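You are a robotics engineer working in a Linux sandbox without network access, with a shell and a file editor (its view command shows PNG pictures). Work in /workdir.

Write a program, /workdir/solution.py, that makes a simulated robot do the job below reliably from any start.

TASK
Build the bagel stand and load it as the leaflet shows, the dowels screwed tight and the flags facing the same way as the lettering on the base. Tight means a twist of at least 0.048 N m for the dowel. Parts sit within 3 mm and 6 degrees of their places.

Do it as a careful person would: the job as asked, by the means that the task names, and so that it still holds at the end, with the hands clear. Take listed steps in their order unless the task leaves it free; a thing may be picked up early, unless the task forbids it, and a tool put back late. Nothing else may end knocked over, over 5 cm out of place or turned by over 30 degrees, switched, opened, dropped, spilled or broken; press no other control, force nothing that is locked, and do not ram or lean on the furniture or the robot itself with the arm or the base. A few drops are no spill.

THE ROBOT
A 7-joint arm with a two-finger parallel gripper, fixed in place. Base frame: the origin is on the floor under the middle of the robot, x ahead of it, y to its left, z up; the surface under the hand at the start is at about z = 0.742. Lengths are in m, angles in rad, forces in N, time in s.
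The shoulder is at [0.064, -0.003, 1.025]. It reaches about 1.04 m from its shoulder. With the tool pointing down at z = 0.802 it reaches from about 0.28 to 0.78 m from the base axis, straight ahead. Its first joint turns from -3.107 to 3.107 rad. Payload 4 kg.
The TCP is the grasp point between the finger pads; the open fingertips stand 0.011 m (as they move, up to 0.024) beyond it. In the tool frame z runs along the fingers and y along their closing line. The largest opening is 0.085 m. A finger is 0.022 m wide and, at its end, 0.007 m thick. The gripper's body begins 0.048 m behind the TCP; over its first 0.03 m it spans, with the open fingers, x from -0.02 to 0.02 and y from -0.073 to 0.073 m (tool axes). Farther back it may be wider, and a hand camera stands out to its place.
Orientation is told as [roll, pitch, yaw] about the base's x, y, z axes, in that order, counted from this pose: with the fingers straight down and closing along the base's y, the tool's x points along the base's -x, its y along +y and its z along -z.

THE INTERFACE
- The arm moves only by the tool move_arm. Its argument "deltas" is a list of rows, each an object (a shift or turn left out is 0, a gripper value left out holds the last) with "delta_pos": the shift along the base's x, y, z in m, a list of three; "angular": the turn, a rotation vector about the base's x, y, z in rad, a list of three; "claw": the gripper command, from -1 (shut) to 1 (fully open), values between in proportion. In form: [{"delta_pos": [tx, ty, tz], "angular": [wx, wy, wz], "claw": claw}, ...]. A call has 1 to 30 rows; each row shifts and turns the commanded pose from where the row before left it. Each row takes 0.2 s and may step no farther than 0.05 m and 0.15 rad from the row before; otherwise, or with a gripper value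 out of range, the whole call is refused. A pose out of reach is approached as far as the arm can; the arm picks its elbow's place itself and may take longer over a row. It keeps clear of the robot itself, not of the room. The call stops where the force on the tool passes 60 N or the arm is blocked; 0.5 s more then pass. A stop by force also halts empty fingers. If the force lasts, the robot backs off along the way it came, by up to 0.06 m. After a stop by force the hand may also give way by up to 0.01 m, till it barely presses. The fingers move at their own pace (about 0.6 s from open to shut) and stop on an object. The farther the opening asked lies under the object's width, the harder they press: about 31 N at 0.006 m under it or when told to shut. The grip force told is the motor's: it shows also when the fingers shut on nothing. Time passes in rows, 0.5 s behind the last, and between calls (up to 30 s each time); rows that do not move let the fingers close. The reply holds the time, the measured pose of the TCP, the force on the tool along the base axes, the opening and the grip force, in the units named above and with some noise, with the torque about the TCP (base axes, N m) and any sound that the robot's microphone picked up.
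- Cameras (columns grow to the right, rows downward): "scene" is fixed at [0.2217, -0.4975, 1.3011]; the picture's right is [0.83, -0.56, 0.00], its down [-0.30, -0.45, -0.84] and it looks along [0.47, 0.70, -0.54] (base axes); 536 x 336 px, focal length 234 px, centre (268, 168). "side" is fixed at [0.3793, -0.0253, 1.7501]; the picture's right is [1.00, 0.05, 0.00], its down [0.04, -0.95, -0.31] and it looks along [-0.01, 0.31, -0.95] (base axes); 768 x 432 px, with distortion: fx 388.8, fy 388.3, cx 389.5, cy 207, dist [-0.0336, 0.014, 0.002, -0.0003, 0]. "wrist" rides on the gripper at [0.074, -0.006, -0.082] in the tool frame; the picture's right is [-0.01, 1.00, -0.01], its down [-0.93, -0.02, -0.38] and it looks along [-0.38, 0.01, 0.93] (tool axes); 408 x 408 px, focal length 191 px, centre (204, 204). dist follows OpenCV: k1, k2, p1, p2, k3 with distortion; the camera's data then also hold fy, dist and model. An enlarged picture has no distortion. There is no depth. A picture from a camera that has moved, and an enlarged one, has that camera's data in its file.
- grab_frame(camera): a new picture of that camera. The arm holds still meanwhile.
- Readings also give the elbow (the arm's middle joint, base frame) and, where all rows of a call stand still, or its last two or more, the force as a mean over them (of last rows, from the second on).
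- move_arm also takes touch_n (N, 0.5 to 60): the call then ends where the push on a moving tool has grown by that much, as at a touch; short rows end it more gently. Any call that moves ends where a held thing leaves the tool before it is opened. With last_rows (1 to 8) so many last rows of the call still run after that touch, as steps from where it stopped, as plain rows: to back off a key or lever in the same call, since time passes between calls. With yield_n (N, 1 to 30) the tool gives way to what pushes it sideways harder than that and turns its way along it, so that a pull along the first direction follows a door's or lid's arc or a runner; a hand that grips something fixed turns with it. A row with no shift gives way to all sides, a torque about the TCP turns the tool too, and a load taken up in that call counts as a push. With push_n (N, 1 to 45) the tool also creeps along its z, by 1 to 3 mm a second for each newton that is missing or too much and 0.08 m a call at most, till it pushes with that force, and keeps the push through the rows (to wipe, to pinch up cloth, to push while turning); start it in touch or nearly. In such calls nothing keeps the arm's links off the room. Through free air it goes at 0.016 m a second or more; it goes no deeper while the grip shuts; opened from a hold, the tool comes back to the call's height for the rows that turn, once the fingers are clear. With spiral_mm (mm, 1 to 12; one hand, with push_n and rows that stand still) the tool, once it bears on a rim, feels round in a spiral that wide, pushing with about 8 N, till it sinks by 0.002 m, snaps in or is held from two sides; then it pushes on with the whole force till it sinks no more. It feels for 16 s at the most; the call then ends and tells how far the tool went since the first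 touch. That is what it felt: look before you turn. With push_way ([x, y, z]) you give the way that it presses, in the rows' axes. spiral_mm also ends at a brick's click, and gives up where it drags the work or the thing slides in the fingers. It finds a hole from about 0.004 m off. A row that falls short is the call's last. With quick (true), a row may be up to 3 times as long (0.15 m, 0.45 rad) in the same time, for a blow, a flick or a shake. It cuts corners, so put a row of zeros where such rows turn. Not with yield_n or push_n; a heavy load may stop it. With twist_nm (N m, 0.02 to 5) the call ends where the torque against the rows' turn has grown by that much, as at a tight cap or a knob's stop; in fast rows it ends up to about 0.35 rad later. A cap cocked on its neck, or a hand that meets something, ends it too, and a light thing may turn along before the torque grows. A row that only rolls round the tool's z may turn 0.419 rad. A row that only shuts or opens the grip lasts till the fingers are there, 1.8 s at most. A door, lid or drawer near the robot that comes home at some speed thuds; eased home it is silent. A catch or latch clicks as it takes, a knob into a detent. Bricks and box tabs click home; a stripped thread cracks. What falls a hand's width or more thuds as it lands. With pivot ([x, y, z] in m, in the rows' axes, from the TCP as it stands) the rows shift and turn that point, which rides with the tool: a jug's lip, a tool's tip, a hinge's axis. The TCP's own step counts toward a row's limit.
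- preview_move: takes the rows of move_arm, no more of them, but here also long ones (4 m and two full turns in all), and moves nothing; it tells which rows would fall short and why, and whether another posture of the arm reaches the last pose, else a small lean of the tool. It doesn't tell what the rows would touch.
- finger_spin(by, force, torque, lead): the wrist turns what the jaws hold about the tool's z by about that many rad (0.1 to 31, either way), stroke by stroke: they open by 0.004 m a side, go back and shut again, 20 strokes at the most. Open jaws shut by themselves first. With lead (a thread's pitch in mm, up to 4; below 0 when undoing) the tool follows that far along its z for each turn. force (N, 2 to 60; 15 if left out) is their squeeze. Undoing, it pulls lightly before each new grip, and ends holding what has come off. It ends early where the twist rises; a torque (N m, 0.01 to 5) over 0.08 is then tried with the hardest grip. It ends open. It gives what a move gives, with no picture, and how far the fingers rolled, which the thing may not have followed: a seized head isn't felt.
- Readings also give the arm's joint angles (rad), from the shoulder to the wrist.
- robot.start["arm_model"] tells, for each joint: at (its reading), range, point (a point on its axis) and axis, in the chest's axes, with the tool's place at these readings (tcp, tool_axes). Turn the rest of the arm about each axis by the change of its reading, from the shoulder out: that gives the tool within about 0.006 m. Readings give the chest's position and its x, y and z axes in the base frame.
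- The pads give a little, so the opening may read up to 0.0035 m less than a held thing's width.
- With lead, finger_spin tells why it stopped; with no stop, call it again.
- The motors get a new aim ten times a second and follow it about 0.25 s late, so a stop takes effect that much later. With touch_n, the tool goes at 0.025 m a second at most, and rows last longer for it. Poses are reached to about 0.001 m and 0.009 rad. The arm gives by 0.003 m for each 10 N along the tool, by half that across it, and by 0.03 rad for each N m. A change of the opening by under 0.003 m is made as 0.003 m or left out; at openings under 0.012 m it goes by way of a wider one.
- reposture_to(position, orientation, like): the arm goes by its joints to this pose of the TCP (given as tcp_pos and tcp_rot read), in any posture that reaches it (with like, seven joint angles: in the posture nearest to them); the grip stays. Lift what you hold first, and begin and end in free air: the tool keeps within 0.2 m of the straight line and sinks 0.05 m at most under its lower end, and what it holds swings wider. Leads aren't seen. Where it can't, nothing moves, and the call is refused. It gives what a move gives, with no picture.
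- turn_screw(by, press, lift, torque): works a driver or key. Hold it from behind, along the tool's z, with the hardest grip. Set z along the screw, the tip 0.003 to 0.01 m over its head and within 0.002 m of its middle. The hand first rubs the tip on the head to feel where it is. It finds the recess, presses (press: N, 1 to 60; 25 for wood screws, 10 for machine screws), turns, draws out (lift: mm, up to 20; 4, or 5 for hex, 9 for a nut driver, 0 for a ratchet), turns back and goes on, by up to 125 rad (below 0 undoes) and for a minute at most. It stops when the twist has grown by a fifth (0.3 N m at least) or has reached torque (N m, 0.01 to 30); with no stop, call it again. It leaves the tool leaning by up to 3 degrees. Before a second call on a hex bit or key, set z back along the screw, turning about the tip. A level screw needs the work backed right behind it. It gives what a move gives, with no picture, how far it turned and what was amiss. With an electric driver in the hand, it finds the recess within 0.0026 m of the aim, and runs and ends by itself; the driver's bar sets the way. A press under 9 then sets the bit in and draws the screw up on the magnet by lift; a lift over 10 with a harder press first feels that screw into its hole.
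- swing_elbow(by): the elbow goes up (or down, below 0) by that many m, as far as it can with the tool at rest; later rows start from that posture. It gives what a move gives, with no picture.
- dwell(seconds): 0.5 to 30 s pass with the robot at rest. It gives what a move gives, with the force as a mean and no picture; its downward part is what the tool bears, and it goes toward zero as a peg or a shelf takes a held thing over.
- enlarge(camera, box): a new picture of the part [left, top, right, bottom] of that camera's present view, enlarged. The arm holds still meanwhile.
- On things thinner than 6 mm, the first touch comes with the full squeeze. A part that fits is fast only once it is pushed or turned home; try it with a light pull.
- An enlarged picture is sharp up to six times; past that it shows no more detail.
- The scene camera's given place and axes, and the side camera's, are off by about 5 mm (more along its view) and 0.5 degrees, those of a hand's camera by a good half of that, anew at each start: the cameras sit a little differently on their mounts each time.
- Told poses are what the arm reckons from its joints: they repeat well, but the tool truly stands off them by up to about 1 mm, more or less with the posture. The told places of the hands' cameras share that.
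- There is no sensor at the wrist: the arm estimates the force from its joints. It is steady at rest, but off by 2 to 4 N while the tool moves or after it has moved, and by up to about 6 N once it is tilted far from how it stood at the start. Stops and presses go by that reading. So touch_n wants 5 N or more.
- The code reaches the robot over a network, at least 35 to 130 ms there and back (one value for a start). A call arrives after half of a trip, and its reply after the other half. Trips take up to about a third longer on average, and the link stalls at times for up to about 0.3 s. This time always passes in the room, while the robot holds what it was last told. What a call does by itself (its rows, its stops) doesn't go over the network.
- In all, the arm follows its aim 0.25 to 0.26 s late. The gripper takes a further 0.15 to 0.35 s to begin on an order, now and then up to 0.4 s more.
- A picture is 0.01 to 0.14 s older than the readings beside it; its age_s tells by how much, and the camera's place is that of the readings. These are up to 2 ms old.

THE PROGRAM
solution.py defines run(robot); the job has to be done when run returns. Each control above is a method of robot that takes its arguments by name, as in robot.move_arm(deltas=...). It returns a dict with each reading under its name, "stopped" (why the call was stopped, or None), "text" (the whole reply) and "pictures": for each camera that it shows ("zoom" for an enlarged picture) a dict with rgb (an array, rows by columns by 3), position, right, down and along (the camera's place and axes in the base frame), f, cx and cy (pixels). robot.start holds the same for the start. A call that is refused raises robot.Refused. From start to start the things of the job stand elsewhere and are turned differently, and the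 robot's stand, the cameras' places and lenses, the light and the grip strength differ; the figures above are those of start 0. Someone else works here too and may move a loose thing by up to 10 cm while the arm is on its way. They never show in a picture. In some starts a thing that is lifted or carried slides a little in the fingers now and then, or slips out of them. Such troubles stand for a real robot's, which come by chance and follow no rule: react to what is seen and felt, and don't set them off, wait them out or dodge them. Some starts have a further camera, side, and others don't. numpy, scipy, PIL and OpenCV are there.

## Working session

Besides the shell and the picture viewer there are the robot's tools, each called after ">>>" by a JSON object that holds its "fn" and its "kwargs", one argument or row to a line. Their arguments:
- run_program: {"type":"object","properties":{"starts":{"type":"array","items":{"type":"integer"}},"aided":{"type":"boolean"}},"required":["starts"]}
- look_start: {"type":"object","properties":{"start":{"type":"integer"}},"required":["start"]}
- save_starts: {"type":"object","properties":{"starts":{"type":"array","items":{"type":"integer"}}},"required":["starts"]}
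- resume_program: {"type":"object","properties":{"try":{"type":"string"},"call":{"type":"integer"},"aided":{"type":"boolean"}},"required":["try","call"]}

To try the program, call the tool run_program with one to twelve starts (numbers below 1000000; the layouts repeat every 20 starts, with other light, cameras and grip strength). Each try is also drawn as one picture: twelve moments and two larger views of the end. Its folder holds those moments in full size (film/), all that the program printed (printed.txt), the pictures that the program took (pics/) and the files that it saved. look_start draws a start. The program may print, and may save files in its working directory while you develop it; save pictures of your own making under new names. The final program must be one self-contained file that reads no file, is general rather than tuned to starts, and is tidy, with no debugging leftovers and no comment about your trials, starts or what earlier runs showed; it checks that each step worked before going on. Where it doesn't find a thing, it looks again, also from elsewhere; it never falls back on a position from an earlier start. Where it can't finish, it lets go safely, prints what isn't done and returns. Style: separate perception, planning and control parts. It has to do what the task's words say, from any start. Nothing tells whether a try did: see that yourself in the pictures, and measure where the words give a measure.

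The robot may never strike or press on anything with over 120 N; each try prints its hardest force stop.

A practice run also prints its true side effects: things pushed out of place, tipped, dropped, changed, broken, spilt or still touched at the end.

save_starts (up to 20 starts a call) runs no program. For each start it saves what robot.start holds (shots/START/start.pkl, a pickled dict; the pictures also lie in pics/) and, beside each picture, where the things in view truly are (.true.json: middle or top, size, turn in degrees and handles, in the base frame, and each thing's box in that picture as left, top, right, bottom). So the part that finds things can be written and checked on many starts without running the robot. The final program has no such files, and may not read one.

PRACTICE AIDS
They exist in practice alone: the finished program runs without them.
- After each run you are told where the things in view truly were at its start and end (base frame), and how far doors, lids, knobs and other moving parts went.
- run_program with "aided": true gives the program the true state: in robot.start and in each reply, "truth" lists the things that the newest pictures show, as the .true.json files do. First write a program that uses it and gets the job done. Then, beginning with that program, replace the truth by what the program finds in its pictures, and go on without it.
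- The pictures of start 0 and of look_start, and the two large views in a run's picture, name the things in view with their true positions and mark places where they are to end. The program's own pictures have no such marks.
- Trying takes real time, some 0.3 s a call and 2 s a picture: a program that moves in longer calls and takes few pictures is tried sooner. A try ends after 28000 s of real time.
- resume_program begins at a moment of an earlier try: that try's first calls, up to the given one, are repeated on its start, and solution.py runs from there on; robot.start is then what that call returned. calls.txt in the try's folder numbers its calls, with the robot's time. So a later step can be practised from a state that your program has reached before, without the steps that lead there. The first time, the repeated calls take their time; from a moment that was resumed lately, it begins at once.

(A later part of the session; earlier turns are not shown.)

>>> {"fn": "run_program", "kwargs": {
  "starts": [2000,2101,2202,2303,2404,2505,2606,2707,2808,2909]
}}

```text
start 2000: the program ran to its end; ended at 1797 s after 768 calls; force stops 0; side effects: none; picture: runs/065_start2000/film.png
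truly, at the start (base frame, m): collar middle [0.605, 0.145, 0.749], turned -135.0 degrees; plain mini bagel middle [0.533, 0.177, 0.753], turned -122.0 degrees; plain mini bagel middle [0.153, 0.496, 0.753], turned -55.0 degrees; plain mini bagel middle [0.197, 0.382, 0.753], turned -48.0 degrees; plain flag middle [0.762, 0.368, 0.767], turned 106.0 degrees; collar middle [0.249, 0.573, 0.749], turned 88.0 degrees; cocoa mini bagel middle [0.623, 0.296, 0.753], turned -145.0 degrees; cocoa mini bagel middle [0.537, 0.389, 0.753], turned -132.0 degrees; cocoa flag middle [0.689, 0.263, 0.767], turned 153.0 degrees; collar middle [0.308, 0.53, 0.749], turned 143.0 degrees; green tea mini bagel middle [0.558, -0.048, 0.753], turned -145.0 degrees; green tea mini bagel middle [0.442, 0.088, 0.753], turned -69.0 degrees; green tea mini bagel middle [0.424, 0.183, 0.753], turned 81.0 degrees; green tea flag middle [0.8, 0.405, 0.767], turned 131.0 degrees; dowel middle [0.373, 0.585, 0.818], turned -112.0 degrees; dowel middle [0.423, 0.565, 0.818], turned -112.0 degrees
truly, at the end (base frame, m): collar middle [0.367, 0.41, 0.778], turned -91.0 degrees; plain mini bagel middle [0.369, 0.409, 0.841], turned -140.0 degrees; plain mini bagel middle [0.368, 0.409, 0.819], turned -132.0 degrees; plain mini bagel middle [0.368, 0.409, 0.797], turned -154.0 degrees; plain flag middle [0.368, 0.409, 0.908], turned 134.0 degrees; collar middle [0.486, 0.283, 0.778], turned 57.0 degrees; cocoa mini bagel middle [0.427, 0.347, 0.819], turned -72.0 degrees; cocoa mini bagel middle [0.427, 0.347, 0.797], turned -28.0 degrees; cocoa flag middle [0.427, 0.347, 0.908], turned -48.0 degrees; collar middle [0.426, 0.347, 0.778], turned 141.0 degrees; green tea mini bagel middle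 [0.486, 0.283, 0.841], turned -58.0 degrees; green tea mini bagel middle [0.486, 0.284, 0.797], turned -86.0 degrees; green tea mini bagel middle [0.487, 0.284, 0.819], turned 48.0 degrees; green tea flag middle [0.486, 0.284, 0.908], turned 133.0 degrees; dowel middle [0.368, 0.409, 0.83], turned -36.0 degrees; dowel middle [0.427, 0.346, 0.83], turned -6.0 degrees
The stand is built and loaded.

start 2101: the program ran to its end; ended at 1546 s after 655 calls; force stops 0; side effects: none; picture: runs/065_start2101/film.png
truly, at the start (base frame, m): collar middle [0.387, 0.649, 0.742], turned 3.0 degrees; plain mini bagel middle [0.463, 0.454, 0.745], turned 179.0 degrees; plain mini bagel middle [0.397, 0.776, 0.745], turned -62.0 degrees; plain mini bagel middle [0.464, 0.131, 0.745], turned 131.0 degrees; plain flag middle [0.561, 0.473, 0.758], turned -76.0 degrees; collar middle [0.249, 0.351, 0.742], turned 57.0 degrees; cocoa mini bagel middle [0.352, 0.289, 0.745], turned 142.0 degrees; cocoa mini bagel middle [0.158, 0.47, 0.745], turned -99.0 degrees; cocoa flag middle [0.557, 0.387, 0.758], turned -4.0 degrees; collar middle [0.368, 0.189, 0.742], turned 54.0 degrees; green tea mini bagel middle [0.572, 0.231, 0.745], turned -98.0 degrees; green tea mini bagel middle [0.485, 0.295, 0.745], turned -2.0 degrees; green tea mini bagel middle [0.169, 0.56, 0.745], turned 28.0 degrees; green tea flag middle [0.465, 0.591, 0.758], turned 81.0 degrees; dowel middle [0.215, 0.718, 0.809], turned -154.0 degrees; dowel middle [0.236, 0.676, 0.809], turned -154.0 degrees
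truly, at the end (base frame, m): collar middle [0.422, 0.377, 0.77], turned -3.0 degrees; plain mini bagel middle [0.289, 0.48, 0.81], turned -159.0 degrees; plain mini bagel middle [0.288, 0.481, 0.831], turned -39.0 degrees; plain mini bagel middle [0.288, 0.48, 0.788], turned -148.0 degrees; plain flag middle [0.288, 0.481, 0.897], turned -38.0 degrees; collar middle [0.355, 0.429, 0.77], turned -13.0 degrees; cocoa mini bagel middle [0.355, 0.429, 0.788], turned -151.0 degrees; cocoa mini bagel middle [0.356, 0.429, 0.81], turned -152.0 degrees; cocoa flag middle [0.356, 0.429, 0.897], turned -38.0 degrees; collar middle [0.289, 0.48, 0.77], turned 154.0 degrees; green tea mini bagel middle [0.422, 0.378, 0.81], turned -29.0 degrees; green tea mini bagel middle [0.421, 0.377, 0.788], turned -12.0 degrees; green tea mini bagel middle [0.422, 0.378, 0.831], turned -8.0 degrees; green tea flag middle [0.421, 0.377, 0.897], turned 143.0 degrees; dowel middle [0.422, 0.377, 0.82], turned -10.0 degrees; dowel middle [0.355, 0.429, 0.82], turned 6.0 degrees
The stand is built and loaded.

start 2202: the program ran to its end; ended at 1505 s after 610 calls; force stops 0; side effects: none; picture: runs/065_start2202/film.png
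truly, at the start (base frame, m): collar middle [0.156, 0.401, 0.754], turned 115.0 degrees; plain mini bagel middle [0.131, 0.654, 0.757], turned -62.0 degrees; plain mini bagel middle [0.245, 0.372, 0.757], turned -63.0 degrees; plain mini bagel middle [0.498, 0.415, 0.757], turned 20.0 degrees; plain flag middle [0.467, 0.482, 0.771], turned 157.0 degrees; collar middle [0.073, 0.456, 0.754], turned -65.0 degrees; cocoa mini bagel middle [0.316, 0.655, 0.757], turned -61.0 degrees; cocoa mini bagel middle [0.038, 0.615, 0.757], turned -172.0 degrees; green tea flag middle [0.383, 0.65, 0.771], turned -47.0 degrees; collar middle [0.106, 0.543, 0.754], turned 147.0 degrees; green tea mini bagel middle [0.328, 0.319, 0.757], turned 161.0 degrees; green tea mini bagel middle [0.447, 0.296, 0.757], turned -168.0 degrees; green tea mini bagel middle [0.509, 0.195, 0.757], turned 106.0 degrees; cocoa flag middle [0.433, 0.578, 0.771], turned -131.0 degrees; dowel middle [0.135, 0.775, 0.822], turned -116.0 degrees; dowel middle [0.178, 0.754, 0.822], turned -116.0 degrees
truly, at the end (base frame, m): collar middle [0.226, 0.527, 0.783], turned 43.0 degrees; plain mini bagel middle [0.226, 0.527, 0.845], turned -77.0 degrees; plain mini bagel middle [0.225, 0.528, 0.801], turned -122.0 degrees; plain mini bagel middle [0.226, 0.527, 0.823], turned 21.0 degrees; plain flag middle [0.225, 0.527, 0.912], turned 152.0 degrees; collar middle [0.301, 0.485, 0.783], turned -137.0 degrees; cocoa mini bagel middle [0.301, 0.486, 0.823], turned -30.0 degrees; cocoa mini bagel middle [0.301, 0.486, 0.801], turned 130.0 degrees; green tea flag middle [0.3, 0.485, 0.912], turned -29.0 degrees; collar middle [0.376, 0.443, 0.783], turned 118.0 degrees; green tea mini bagel middle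 [0.376, 0.444, 0.801], turned -140.0 degrees; green tea mini bagel middle [0.375, 0.444, 0.823], turned -106.0 degrees; green tea mini bagel middle [0.377, 0.444, 0.845], turned -178.0 degrees; cocoa flag middle [0.376, 0.444, 0.912], turned 151.0 degrees; dowel middle [0.376, 0.443, 0.834], turned -37.0 degrees; dowel middle [0.3, 0.485, 0.834], turned -79.0 degrees
The stand is built and loaded.

start 2303: the program ran to its end; ended at 1779 s after 746 calls; force stops 0; side effects: none; picture: runs/065_start2303/film.png
truly, at the start (base frame, m): collar middle [0.683, 0.342, 0.739], turned -19.0 degrees; plain mini bagel middle [0.468, 0.236, 0.742], turned -167.0 degrees; plain mini bagel middle [0.303, 0.37, 0.742], turned -121.0 degrees; plain mini bagel middle [0.214, 0.479, 0.742], turned 19.0 degrees; plain flag middle [0.545, 0.596, 0.756], turned -96.0 degrees; collar middle [0.447, 0.622, 0.739], turned 12.0 degrees; cocoa mini bagel middle [0.159, 0.569, 0.742], turned -71.0 degrees; cocoa mini bagel middle [0.823, 0.405, 0.742], turned 69.0 degrees; green tea flag middle [0.603, 0.329, 0.756], turned 1.0 degrees; collar middle [0.405, 0.281, 0.739], turned -72.0 degrees; green tea mini bagel middle [0.603, 0.481, 0.742], turned -102.0 degrees; green tea mini bagel middle [0.077, 0.53, 0.742], turned -44.0 degrees; green tea mini bagel middle [0.645, 0.212, 0.742], turned -90.0 degrees; cocoa flag middle [0.79, 0.468, 0.756], turned 123.0 degrees; dowel middle [0.251, 0.646, 0.806], turned -113.0 degrees; dowel middle [0.294, 0.628, 0.806], turned -113.0 degrees
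truly, at the end (base frame, m): collar middle [0.422, 0.44, 0.767], turned -83.0 degrees; plain mini bagel middle [0.367, 0.504, 0.807], turned -125.0 degrees; plain mini bagel middle [0.368, 0.504, 0.785], turned 175.0 degrees; plain mini bagel middle [0.367, 0.503, 0.829], turned -62.0 degrees; plain flag middle [0.367, 0.504, 0.894], turned -50.0 degrees; collar middle [0.477, 0.376, 0.767], turned 24.0 degrees; cocoa mini bagel middle [0.422, 0.439, 0.785], turned -136.0 degrees; cocoa mini bagel middle [0.423, 0.439, 0.807], turned 50.0 degrees; green tea flag middle [0.421, 0.44, 0.894], turned -49.0 degrees; collar middle [0.367, 0.504, 0.767], turned -15.0 degrees; green tea mini bagel middle [0.478, 0.376, 0.829], turned -120.0 degrees; green tea mini bagel middle [0.477, 0.377, 0.785], turned -93.0 degrees; green tea mini bagel middle [0.477, 0.376, 0.807], turned -51.0 degrees; cocoa flag middle [0.477, 0.376, 0.894], turned 131.0 degrees; dowel middle [0.477, 0.376, 0.817], turned 84.0 degrees; dowel middle [0.421, 0.44, 0.817], turned 117.0 degrees
The stand is built and loaded.

start 2404: the program ran to its end; ended at 1582 s after 650 calls; force stops 0; side effects: none; picture: runs/065_start2404/film.png
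truly, at the start (base frame, m): collar middle [0.22, 0.518, 0.748], turned -107.0 degrees; plain mini bagel middle [0.322, 0.379, 0.751], turned 86.0 degrees; plain mini bagel middle [0.134, 0.556, 0.751], turned 140.0 degrees; plain mini bagel middle [0.219, 0.418, 0.751], turned -154.0 degrees; plain flag middle [0.502, 0.312, 0.765], turned 39.0 degrees; collar middle [0.504, 0.104, 0.748], turned 134.0 degrees; cocoa mini bagel middle [0.373, 0.229, 0.751], turned -122.0 degrees; cocoa mini bagel middle [0.181, 0.615, 0.751], turned -120.0 degrees; green tea flag middle [0.719, 0.424, 0.765], turned 141.0 degrees; collar middle [0.632, 0.34, 0.748], turned -180.0 degrees; green tea mini bagel middle [0.543, 0.442, 0.751], turned -170.0 degrees; green tea mini bagel middle [0.268, 0.652, 0.751], turned 20.0 degrees; green tea mini bagel middle [0.495, 0.231, 0.751], turned 177.0 degrees; cocoa flag middle [0.332, 0.291, 0.765], turned 119.0 degrees; dowel middle [0.346, 0.726, 0.816], turned -151.0 degrees; dowel middle [0.373, 0.684, 0.816], turned -151.0 degrees
truly, at the end (base frame, m): collar middle [0.409, 0.456, 0.776], turned -158.0 degrees; plain mini bagel middle [0.355, 0.522, 0.817], turned 126.0 degrees; plain mini bagel middle [0.355, 0.522, 0.839], turned 76.0 degrees; plain mini bagel middle [0.355, 0.522, 0.795], turned 127.0 degrees; plain flag middle [0.355, 0.522, 0.905], turned 130.0 degrees; collar middle [0.355, 0.522, 0.776], turned -155.0 degrees; cocoa mini bagel middle [0.41, 0.457, 0.795], turned 173.0 degrees; cocoa mini bagel middle [0.41, 0.457, 0.817], turned -156.0 degrees; green tea flag middle [0.409, 0.456, 0.905], turned 130.0 degrees; collar middle [0.464, 0.39, 0.776], turned -170.0 degrees; green tea mini bagel middle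 [0.466, 0.39, 0.817], turned -160.0 degrees; green tea mini bagel middle [0.463, 0.391, 0.839], turned -2.0 degrees; green tea mini bagel middle [0.465, 0.391, 0.795], turned 158.0 degrees; cocoa flag middle [0.464, 0.391, 0.905], turned 128.0 degrees; dowel middle [0.464, 0.39, 0.827], turned -64.0 degrees; dowel middle [0.41, 0.456, 0.827], turned -2.0 degrees
The stand is built and loaded.

start 2505: the program ran to its end; ended at 1577 s after 696 calls; force stops 0; side effects: none; picture: runs/065_start2505/film.png
truly, at the start (base frame, m): collar middle [0.45, 0.659, 0.757], turned -4.0 degrees; plain mini bagel middle [0.518, 0.48, 0.76], turned -102.0 degrees; plain mini bagel middle [0.255, 0.386, 0.76], turned -125.0 degrees; plain mini bagel middle [0.619, 0.374, 0.76], turned -13.0 degrees; plain flag middle [0.741, 0.229, 0.774], turned -1.0 degrees; collar middle [0.338, 0.273, 0.757], turned -39.0 degrees; cocoa mini bagel middle [0.514, 0.119, 0.76], turned 165.0 degrees; cocoa mini bagel middle [0.649, 0.214, 0.76], turned -67.0 degrees; green tea flag middle [0.83, 0.223, 0.774], turned -31.0 degrees; collar middle [0.489, 0.196, 0.757], turned 122.0 degrees; green tea mini bagel middle [0.681, 0.044, 0.76], turned 117.0 degrees; green tea mini bagel middle [0.752, 0.164, 0.76], turned -172.0 degrees; green tea mini bagel middle [0.344, 0.415, 0.76], turned -108.0 degrees; cocoa flag middle [0.705, 0.299, 0.774], turned 99.0 degrees; dowel middle [0.343, 0.614, 0.825], turned -116.0 degrees; dowel middle [0.39, 0.59, 0.825], turned -116.0 degrees
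truly, at the end (base frame, m): collar middle [0.582, 0.278, 0.786], turned 13.0 degrees; plain mini bagel middle [0.456, 0.392, 0.826], turned -42.0 degrees; plain mini bagel middle [0.457, 0.393, 0.804], turned 161.0 degrees; plain mini bagel middle [0.456, 0.393, 0.848], turned -23.0 degrees; plain flag middle [0.457, 0.392, 0.914], turned -43.0 degrees; collar middle [0.456, 0.392, 0.786], turned 25.0 degrees; cocoa mini bagel middle [0.52, 0.335, 0.804], turned -118.0 degrees; cocoa mini bagel middle [0.52, 0.335, 0.826], turned -126.0 degrees; green tea flag middle [0.519, 0.335, 0.914], turned -43.0 degrees; collar middle [0.519, 0.334, 0.786], turned -177.0 degrees; green tea mini bagel middle [0.581, 0.278, 0.826], turned 180.0 degrees; green tea mini bagel middle [0.582, 0.278, 0.848], turned -169.0 degrees; green tea mini bagel middle [0.582, 0.277, 0.804], turned -92.0 degrees; cocoa flag middle [0.583, 0.278, 0.914], turned 138.0 degrees; dowel middle [0.519, 0.335, 0.836], turned 44.0 degrees; dowel middle [0.456, 0.392, 0.836], turned 92.0 degrees
The stand is built and loaded.

start 2606: the program ran to its end; ended at 1663 s after 658 calls; force stops 0; side effects: none; picture: runs/065_start2606/film.png
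truly, at the start (base frame, m): collar middle [0.43, 0.585, 0.746], turned -32.0 degrees; plain mini bagel middle [0.573, 0.339, 0.749], turned -94.0 degrees; plain mini bagel middle [0.315, 0.305, 0.749], turned 136.0 degrees; plain mini bagel middle [0.464, 0.294, 0.749], turned -44.0 degrees; plain flag middle [0.498, 0.51, 0.764], turned -45.0 degrees; collar middle [0.159, 0.667, 0.746], turned 151.0 degrees; cocoa mini bagel middle [0.198, 0.393, 0.749], turned 121.0 degrees; cocoa mini bagel middle [0.146, 0.473, 0.749], turned -144.0 degrees; green tea flag middle [0.546, 0.254, 0.764], turned 75.0 degrees; collar middle [0.475, 0.161, 0.746], turned 139.0 degrees; green tea mini bagel middle [0.367, 0.172, 0.749], turned 18.0 degrees; green tea mini bagel middle [0.211, 0.567, 0.749], turned -21.0 degrees; green tea mini bagel middle [0.088, 0.424, 0.749], turned 143.0 degrees; cocoa flag middle [0.551, 0.458, 0.764], turned 85.0 degrees; dowel middle [0.293, 0.708, 0.819], turned -127.0 degrees; dowel middle [0.334, 0.677, 0.819], turned -127.0 degrees
truly, at the end (base frame, m): collar middle [0.415, 0.385, 0.776], turned 31.0 degrees; plain mini bagel middle [0.281, 0.512, 0.844], turned 13.0 degrees; plain mini bagel middle [0.281, 0.513, 0.796], turned 94.0 degrees; plain mini bagel middle [0.281, 0.512, 0.82], turned -88.0 degrees; plain flag middle [0.281, 0.512, 0.915], turned -43.0 degrees; collar middle [0.349, 0.448, 0.776], turned 123.0 degrees; cocoa mini bagel middle [0.348, 0.448, 0.796], turned 48.0 degrees; cocoa mini bagel middle [0.348, 0.449, 0.82], turned 143.0 degrees; green tea flag middle [0.348, 0.449, 0.915], turned 137.0 degrees; collar middle [0.281, 0.512, 0.776], turned -144.0 degrees; green tea mini bagel middle [0.415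, 0.385, 0.796], turned -27.0 degrees; green tea mini bagel middle [0.416, 0.385, 0.844], turned 55.0 degrees; green tea mini bagel middle [0.415, 0.385, 0.82], turned 42.0 degrees; cocoa flag middle [0.415, 0.385, 0.915], turned 137.0 degrees; dowel middle [0.415, 0.384, 0.832], turned -44.0 degrees; dowel middle [0.348, 0.448, 0.832], turned 16.0 degrees
The stand is built and loaded.

start 2707: the program ran to its end; ended at 1617 s after 687 calls; force stops 0; side effects: none; picture: runs/065_start2707/film.png
truly, at the start (base frame, m): collar middle [0.131, 0.455, 0.744], turned -138.0 degrees; plain mini bagel middle [0.222, 0.58, 0.748], turned 123.0 degrees; plain mini bagel middle [0.082, 0.598, 0.748], turned -172.0 degrees; plain mini bagel middle [0.035, 0.533, 0.748], turned -16.0 degrees; plain flag middle [0.497, 0.496, 0.761], turned 129.0 degrees; collar middle [0.648, 0.227, 0.744], turned 121.0 degrees; cocoa mini bagel middle [0.443, 0.214, 0.748], turned 130.0 degrees; cocoa mini bagel middle [0.739, 0.333, 0.748], turned -174.0 degrees; cocoa flag middle [0.568, 0.404, 0.761], turned 71.0 degrees; collar middle [0.433, 0.483, 0.744], turned -69.0 degrees; green tea mini bagel middle [0.553, 0.135, 0.748], turned 3.0 degrees; green tea mini bagel middle [0.503, 0.072, 0.748], turned 38.0 degrees; green tea mini bagel middle [0.256, 0.4, 0.748], turned -162.0 degrees; green tea flag middle [0.342, 0.188, 0.761], turned -87.0 degrees; dowel middle [0.23, 0.697, 0.811], turned -144.0 degrees; dowel middle [0.257, 0.663, 0.811], turned -144.0 degrees
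truly, at the end (base frame, m): collar middle [0.313, 0.471, 0.772], turned 150.0 degrees; plain mini bagel middle [0.312, 0.472, 0.834], turned 109.0 degrees; plain mini bagel middle [0.313, 0.472, 0.812], turned 113.0 degrees; plain mini bagel middle [0.312, 0.472, 0.791], turned -75.0 degrees; plain flag middle [0.312, 0.472, 0.9], turned 135.0 degrees; collar middle [0.436, 0.354, 0.772], turned 152.0 degrees; cocoa mini bagel middle [0.374, 0.414, 0.791], turned 100.0 degrees; cocoa mini bagel middle [0.375, 0.414, 0.812], turned -159.0 degrees; cocoa flag middle [0.374, 0.413, 0.9], turned 136.0 degrees; collar middle [0.375, 0.413, 0.772], turned -37.0 degrees; green tea mini bagel middle [0.436, 0.355, 0.834], turned 20.0 degrees; green tea mini bagel middle [0.436, 0.355, 0.812], turned 33.0 degrees; green tea mini bagel middle [0.436, 0.355, 0.791], turned -116.0 degrees; green tea flag middle [0.436, 0.355, 0.9], turned -44.0 degrees; dowel middle [0.435, 0.355, 0.823], turned -172.0 degrees; dowel middle [0.374, 0.413, 0.823], turned -163.0 degrees
The stand is built and loaded.

start 2808: the program ran to its end; ended at 1676 s after 644 calls; force stops 0; side effects: none; picture: runs/065_start2808/film.png
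truly, at the start (base frame, m): collar middle [0.118, 0.583, 0.752], turned 2.0 degrees; plain mini bagel middle [0.643, 0.195, 0.756], turned 48.0 degrees; plain mini bagel middle [0.226, 0.39, 0.756], turned -39.0 degrees; plain mini bagel middle [0.556, 0.061, 0.756], turned 134.0 degrees; plain flag middle [0.697, 0.336, 0.77], turned -165.0 degrees; collar middle [0.366, 0.238, 0.752], turned -146.0 degrees; cocoa mini bagel middle [0.305, 0.344, 0.756], turned -146.0 degrees; cocoa mini bagel middle [0.479, 0.72, 0.756], turned -147.0 degrees; green tea flag middle [0.524, 0.488, 0.77], turned 27.0 degrees; collar middle [0.21, 0.523, 0.752], turned -112.0 degrees; green tea mini bagel middle [0.654, 0.398, 0.756], turned 158.0 degrees; green tea mini bagel middle [0.493, 0.193, 0.756], turned 173.0 degrees; green tea mini bagel middle [0.465, 0.574, 0.756], turned 130.0 degrees; cocoa flag middle [0.534, 0.251, 0.77], turned 111.0 degrees; dowel middle [0.291, 0.675, 0.822], turned -132.0 degrees; dowel middle [0.328, 0.638, 0.822], turned -132.0 degrees
truly, at the end (base frame, m): collar middle [0.448, 0.325, 0.782], turned -42.0 degrees; plain mini bagel middle [0.356, 0.475, 0.846], turned 51.0 degrees; plain mini bagel middle [0.356, 0.475, 0.801], turned -127.0 degrees; plain mini bagel middle [0.356, 0.475, 0.823], turned -166.0 degrees; plain flag middle [0.356, 0.474, 0.914], turned -58.0 degrees; collar middle [0.355, 0.475, 0.782], turned -83.0 degrees; cocoa mini bagel middle [0.403, 0.4, 0.801], turned -114.0 degrees; cocoa mini bagel middle [0.402, 0.4, 0.823], turned -147.0 degrees; green tea flag middle [0.401, 0.4, 0.914], turned 124.0 degrees; collar middle [0.402, 0.4, 0.782], turned -139.0 degrees; green tea mini bagel middle [0.448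, 0.325, 0.846], turned -142.0 degrees; green tea mini bagel middle [0.448, 0.325, 0.801], turned 172.0 degrees; green tea mini bagel middle [0.448, 0.325, 0.823], turned 100.0 degrees; cocoa flag middle [0.447, 0.325, 0.914], turned 123.0 degrees; dowel middle [0.448, 0.325, 0.834], turned -99.0 degrees; dowel middle [0.402, 0.4, 0.834], turned -83.0 degrees
The stand is built and loaded.

start 2909: the program ran to its end; ended at 1504 s after 625 calls; force stops 0; side effects: none; picture: runs/065_start2909/film.png
truly, at the start (base frame, m): collar middle [0.577, 0.13, 0.749], turned 89.0 degrees; plain mini bagel middle [0.653, -0.048, 0.753], turned 16.0 degrees; plain mini bagel middle [0.213, 0.411, 0.753], turned 119.0 degrees; plain mini bagel middle [0.725, 0.25, 0.753], turned 52.0 degrees; plain flag middle [0.87, 0.28, 0.766], turned -89.0 degrees; collar middle [0.363, 0.302, 0.749], turned -161.0 degrees; cocoa mini bagel middle [0.674, 0.056, 0.753], turned -52.0 degrees; cocoa mini bagel middle [0.297, 0.465, 0.753], turned 97.0 degrees; green tea flag middle [0.8, 0.114, 0.766], turned -158.0 degrees; collar middle [0.531, 0.03, 0.749], turned -40.0 degrees; green tea mini bagel middle [0.31, 0.385, 0.753], turned -49.0 degrees; green tea mini bagel middle [0.341, 0.223, 0.753], turned -98.0 degrees; green tea mini bagel middle [0.663, 0.32, 0.753], turned 37.0 degrees; cocoa flag middle [0.445, 0.102, 0.766], turned -67.0 degrees; dowel middle [0.426, 0.614, 0.816], turned 178.0 degrees; dowel middle [0.42, 0.564, 0.816], turned 178.0 degrees
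truly, at the end (base frame, m): collar middle [0.514, 0.225, 0.777], turned 102.0 degrees; plain mini bagel middle [0.44, 0.373, 0.817], turned 56.0 degrees; plain mini bagel middle [0.44, 0.374, 0.795], turned 26.0 degrees; plain mini bagel middle [0.439, 0.375, 0.838], turned 49.0 degrees; plain flag middle [0.44, 0.374, 0.903], turned -63.0 degrees; collar middle [0.44, 0.374, 0.777], turned -119.0 degrees; cocoa mini bagel middle [0.478, 0.299, 0.817], turned -10.0 degrees; cocoa mini bagel middle [0.477, 0.299, 0.795], turned 32.0 degrees; green tea flag middle [0.476, 0.3, 0.903], turned -64.0 degrees; collar middle [0.477, 0.3, 0.777], turned -58.0 degrees; green tea mini bagel middle [0.513, 0.224, 0.817], turned -6.0 degrees; green tea mini bagel middle [0.514, 0.225, 0.795], turned -146.0 degrees; green tea mini bagel middle [0.514, 0.224, 0.838], turned 48.0 degrees; cocoa flag middle [0.514, 0.224, 0.903], turned -63.0 degrees; dowel middle [0.514, 0.224, 0.827], turned 173.0 degrees; dowel middle [0.476, 0.299, 0.827], turned -143.0 degrees
The stand is built and loaded.
```

```bash
cd /workdir && md5sum solution.py && ls runs | tail -12 && ls runs/065_start2000 && for d in runs/065_start*; do echo $d $(wc -l < $d/calls.txt) "|" $(cat $d/printed.txt | tail -2); done; head -20 runs/065_start2000/calls.txt
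```

```text
2718f9ad923d4905d5c7cd86633d6934  solution.py
064_start1096
064_start1114
065_start2000
065_start2101
065_start2202
065_start2303
065_start2404
065_start2505
065_start2606
065_start2707
065_start2808
065_start2909
calls.txt
film
film.png
pics
printed.txt
solution.py
runs/065_start2000 768 | The stand is built and loaded.
runs/065_start2101 654 | The stand is built and loaded.
runs/065_start2202 609 | The stand is built and loaded.
runs/065_start2303 744 | The stand is built and loaded.
runs/065_start2404 649 | The stand is built and loaded.
runs/065_start2505 693 | The stand is built and loaded.
runs/065_start2606 658 | The stand is built and loaded.
runs/065_start2707 686 | The stand is built and loaded.
runs/065_start2808 644 | The stand is built and loaded.
runs/065_start2909 624 | The stand is built and loaded.
1 0.1 s grab_frame
2 6.3 s reposture_to
3 6.4 s enlarge
4 6.6 s enlarge
5 7.1 s enlarge
6 7.2 s enlarge
7 7.4 s enlarge
8 14.1 s reposture_to
9 14.2 s enlarge
10 14.3 s enlarge
11 14.5 s enlarge
12 21.2 s reposture_to
13 21.3 s enlarge
14 21.5 s enlarge
15 21.6 s enlarge
16 28.4 s reposture_to
17 28.5 s enlarge
18 28.7 s enlarge
19 28.8 s enlarge
20 35.6 s reposture_to
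```

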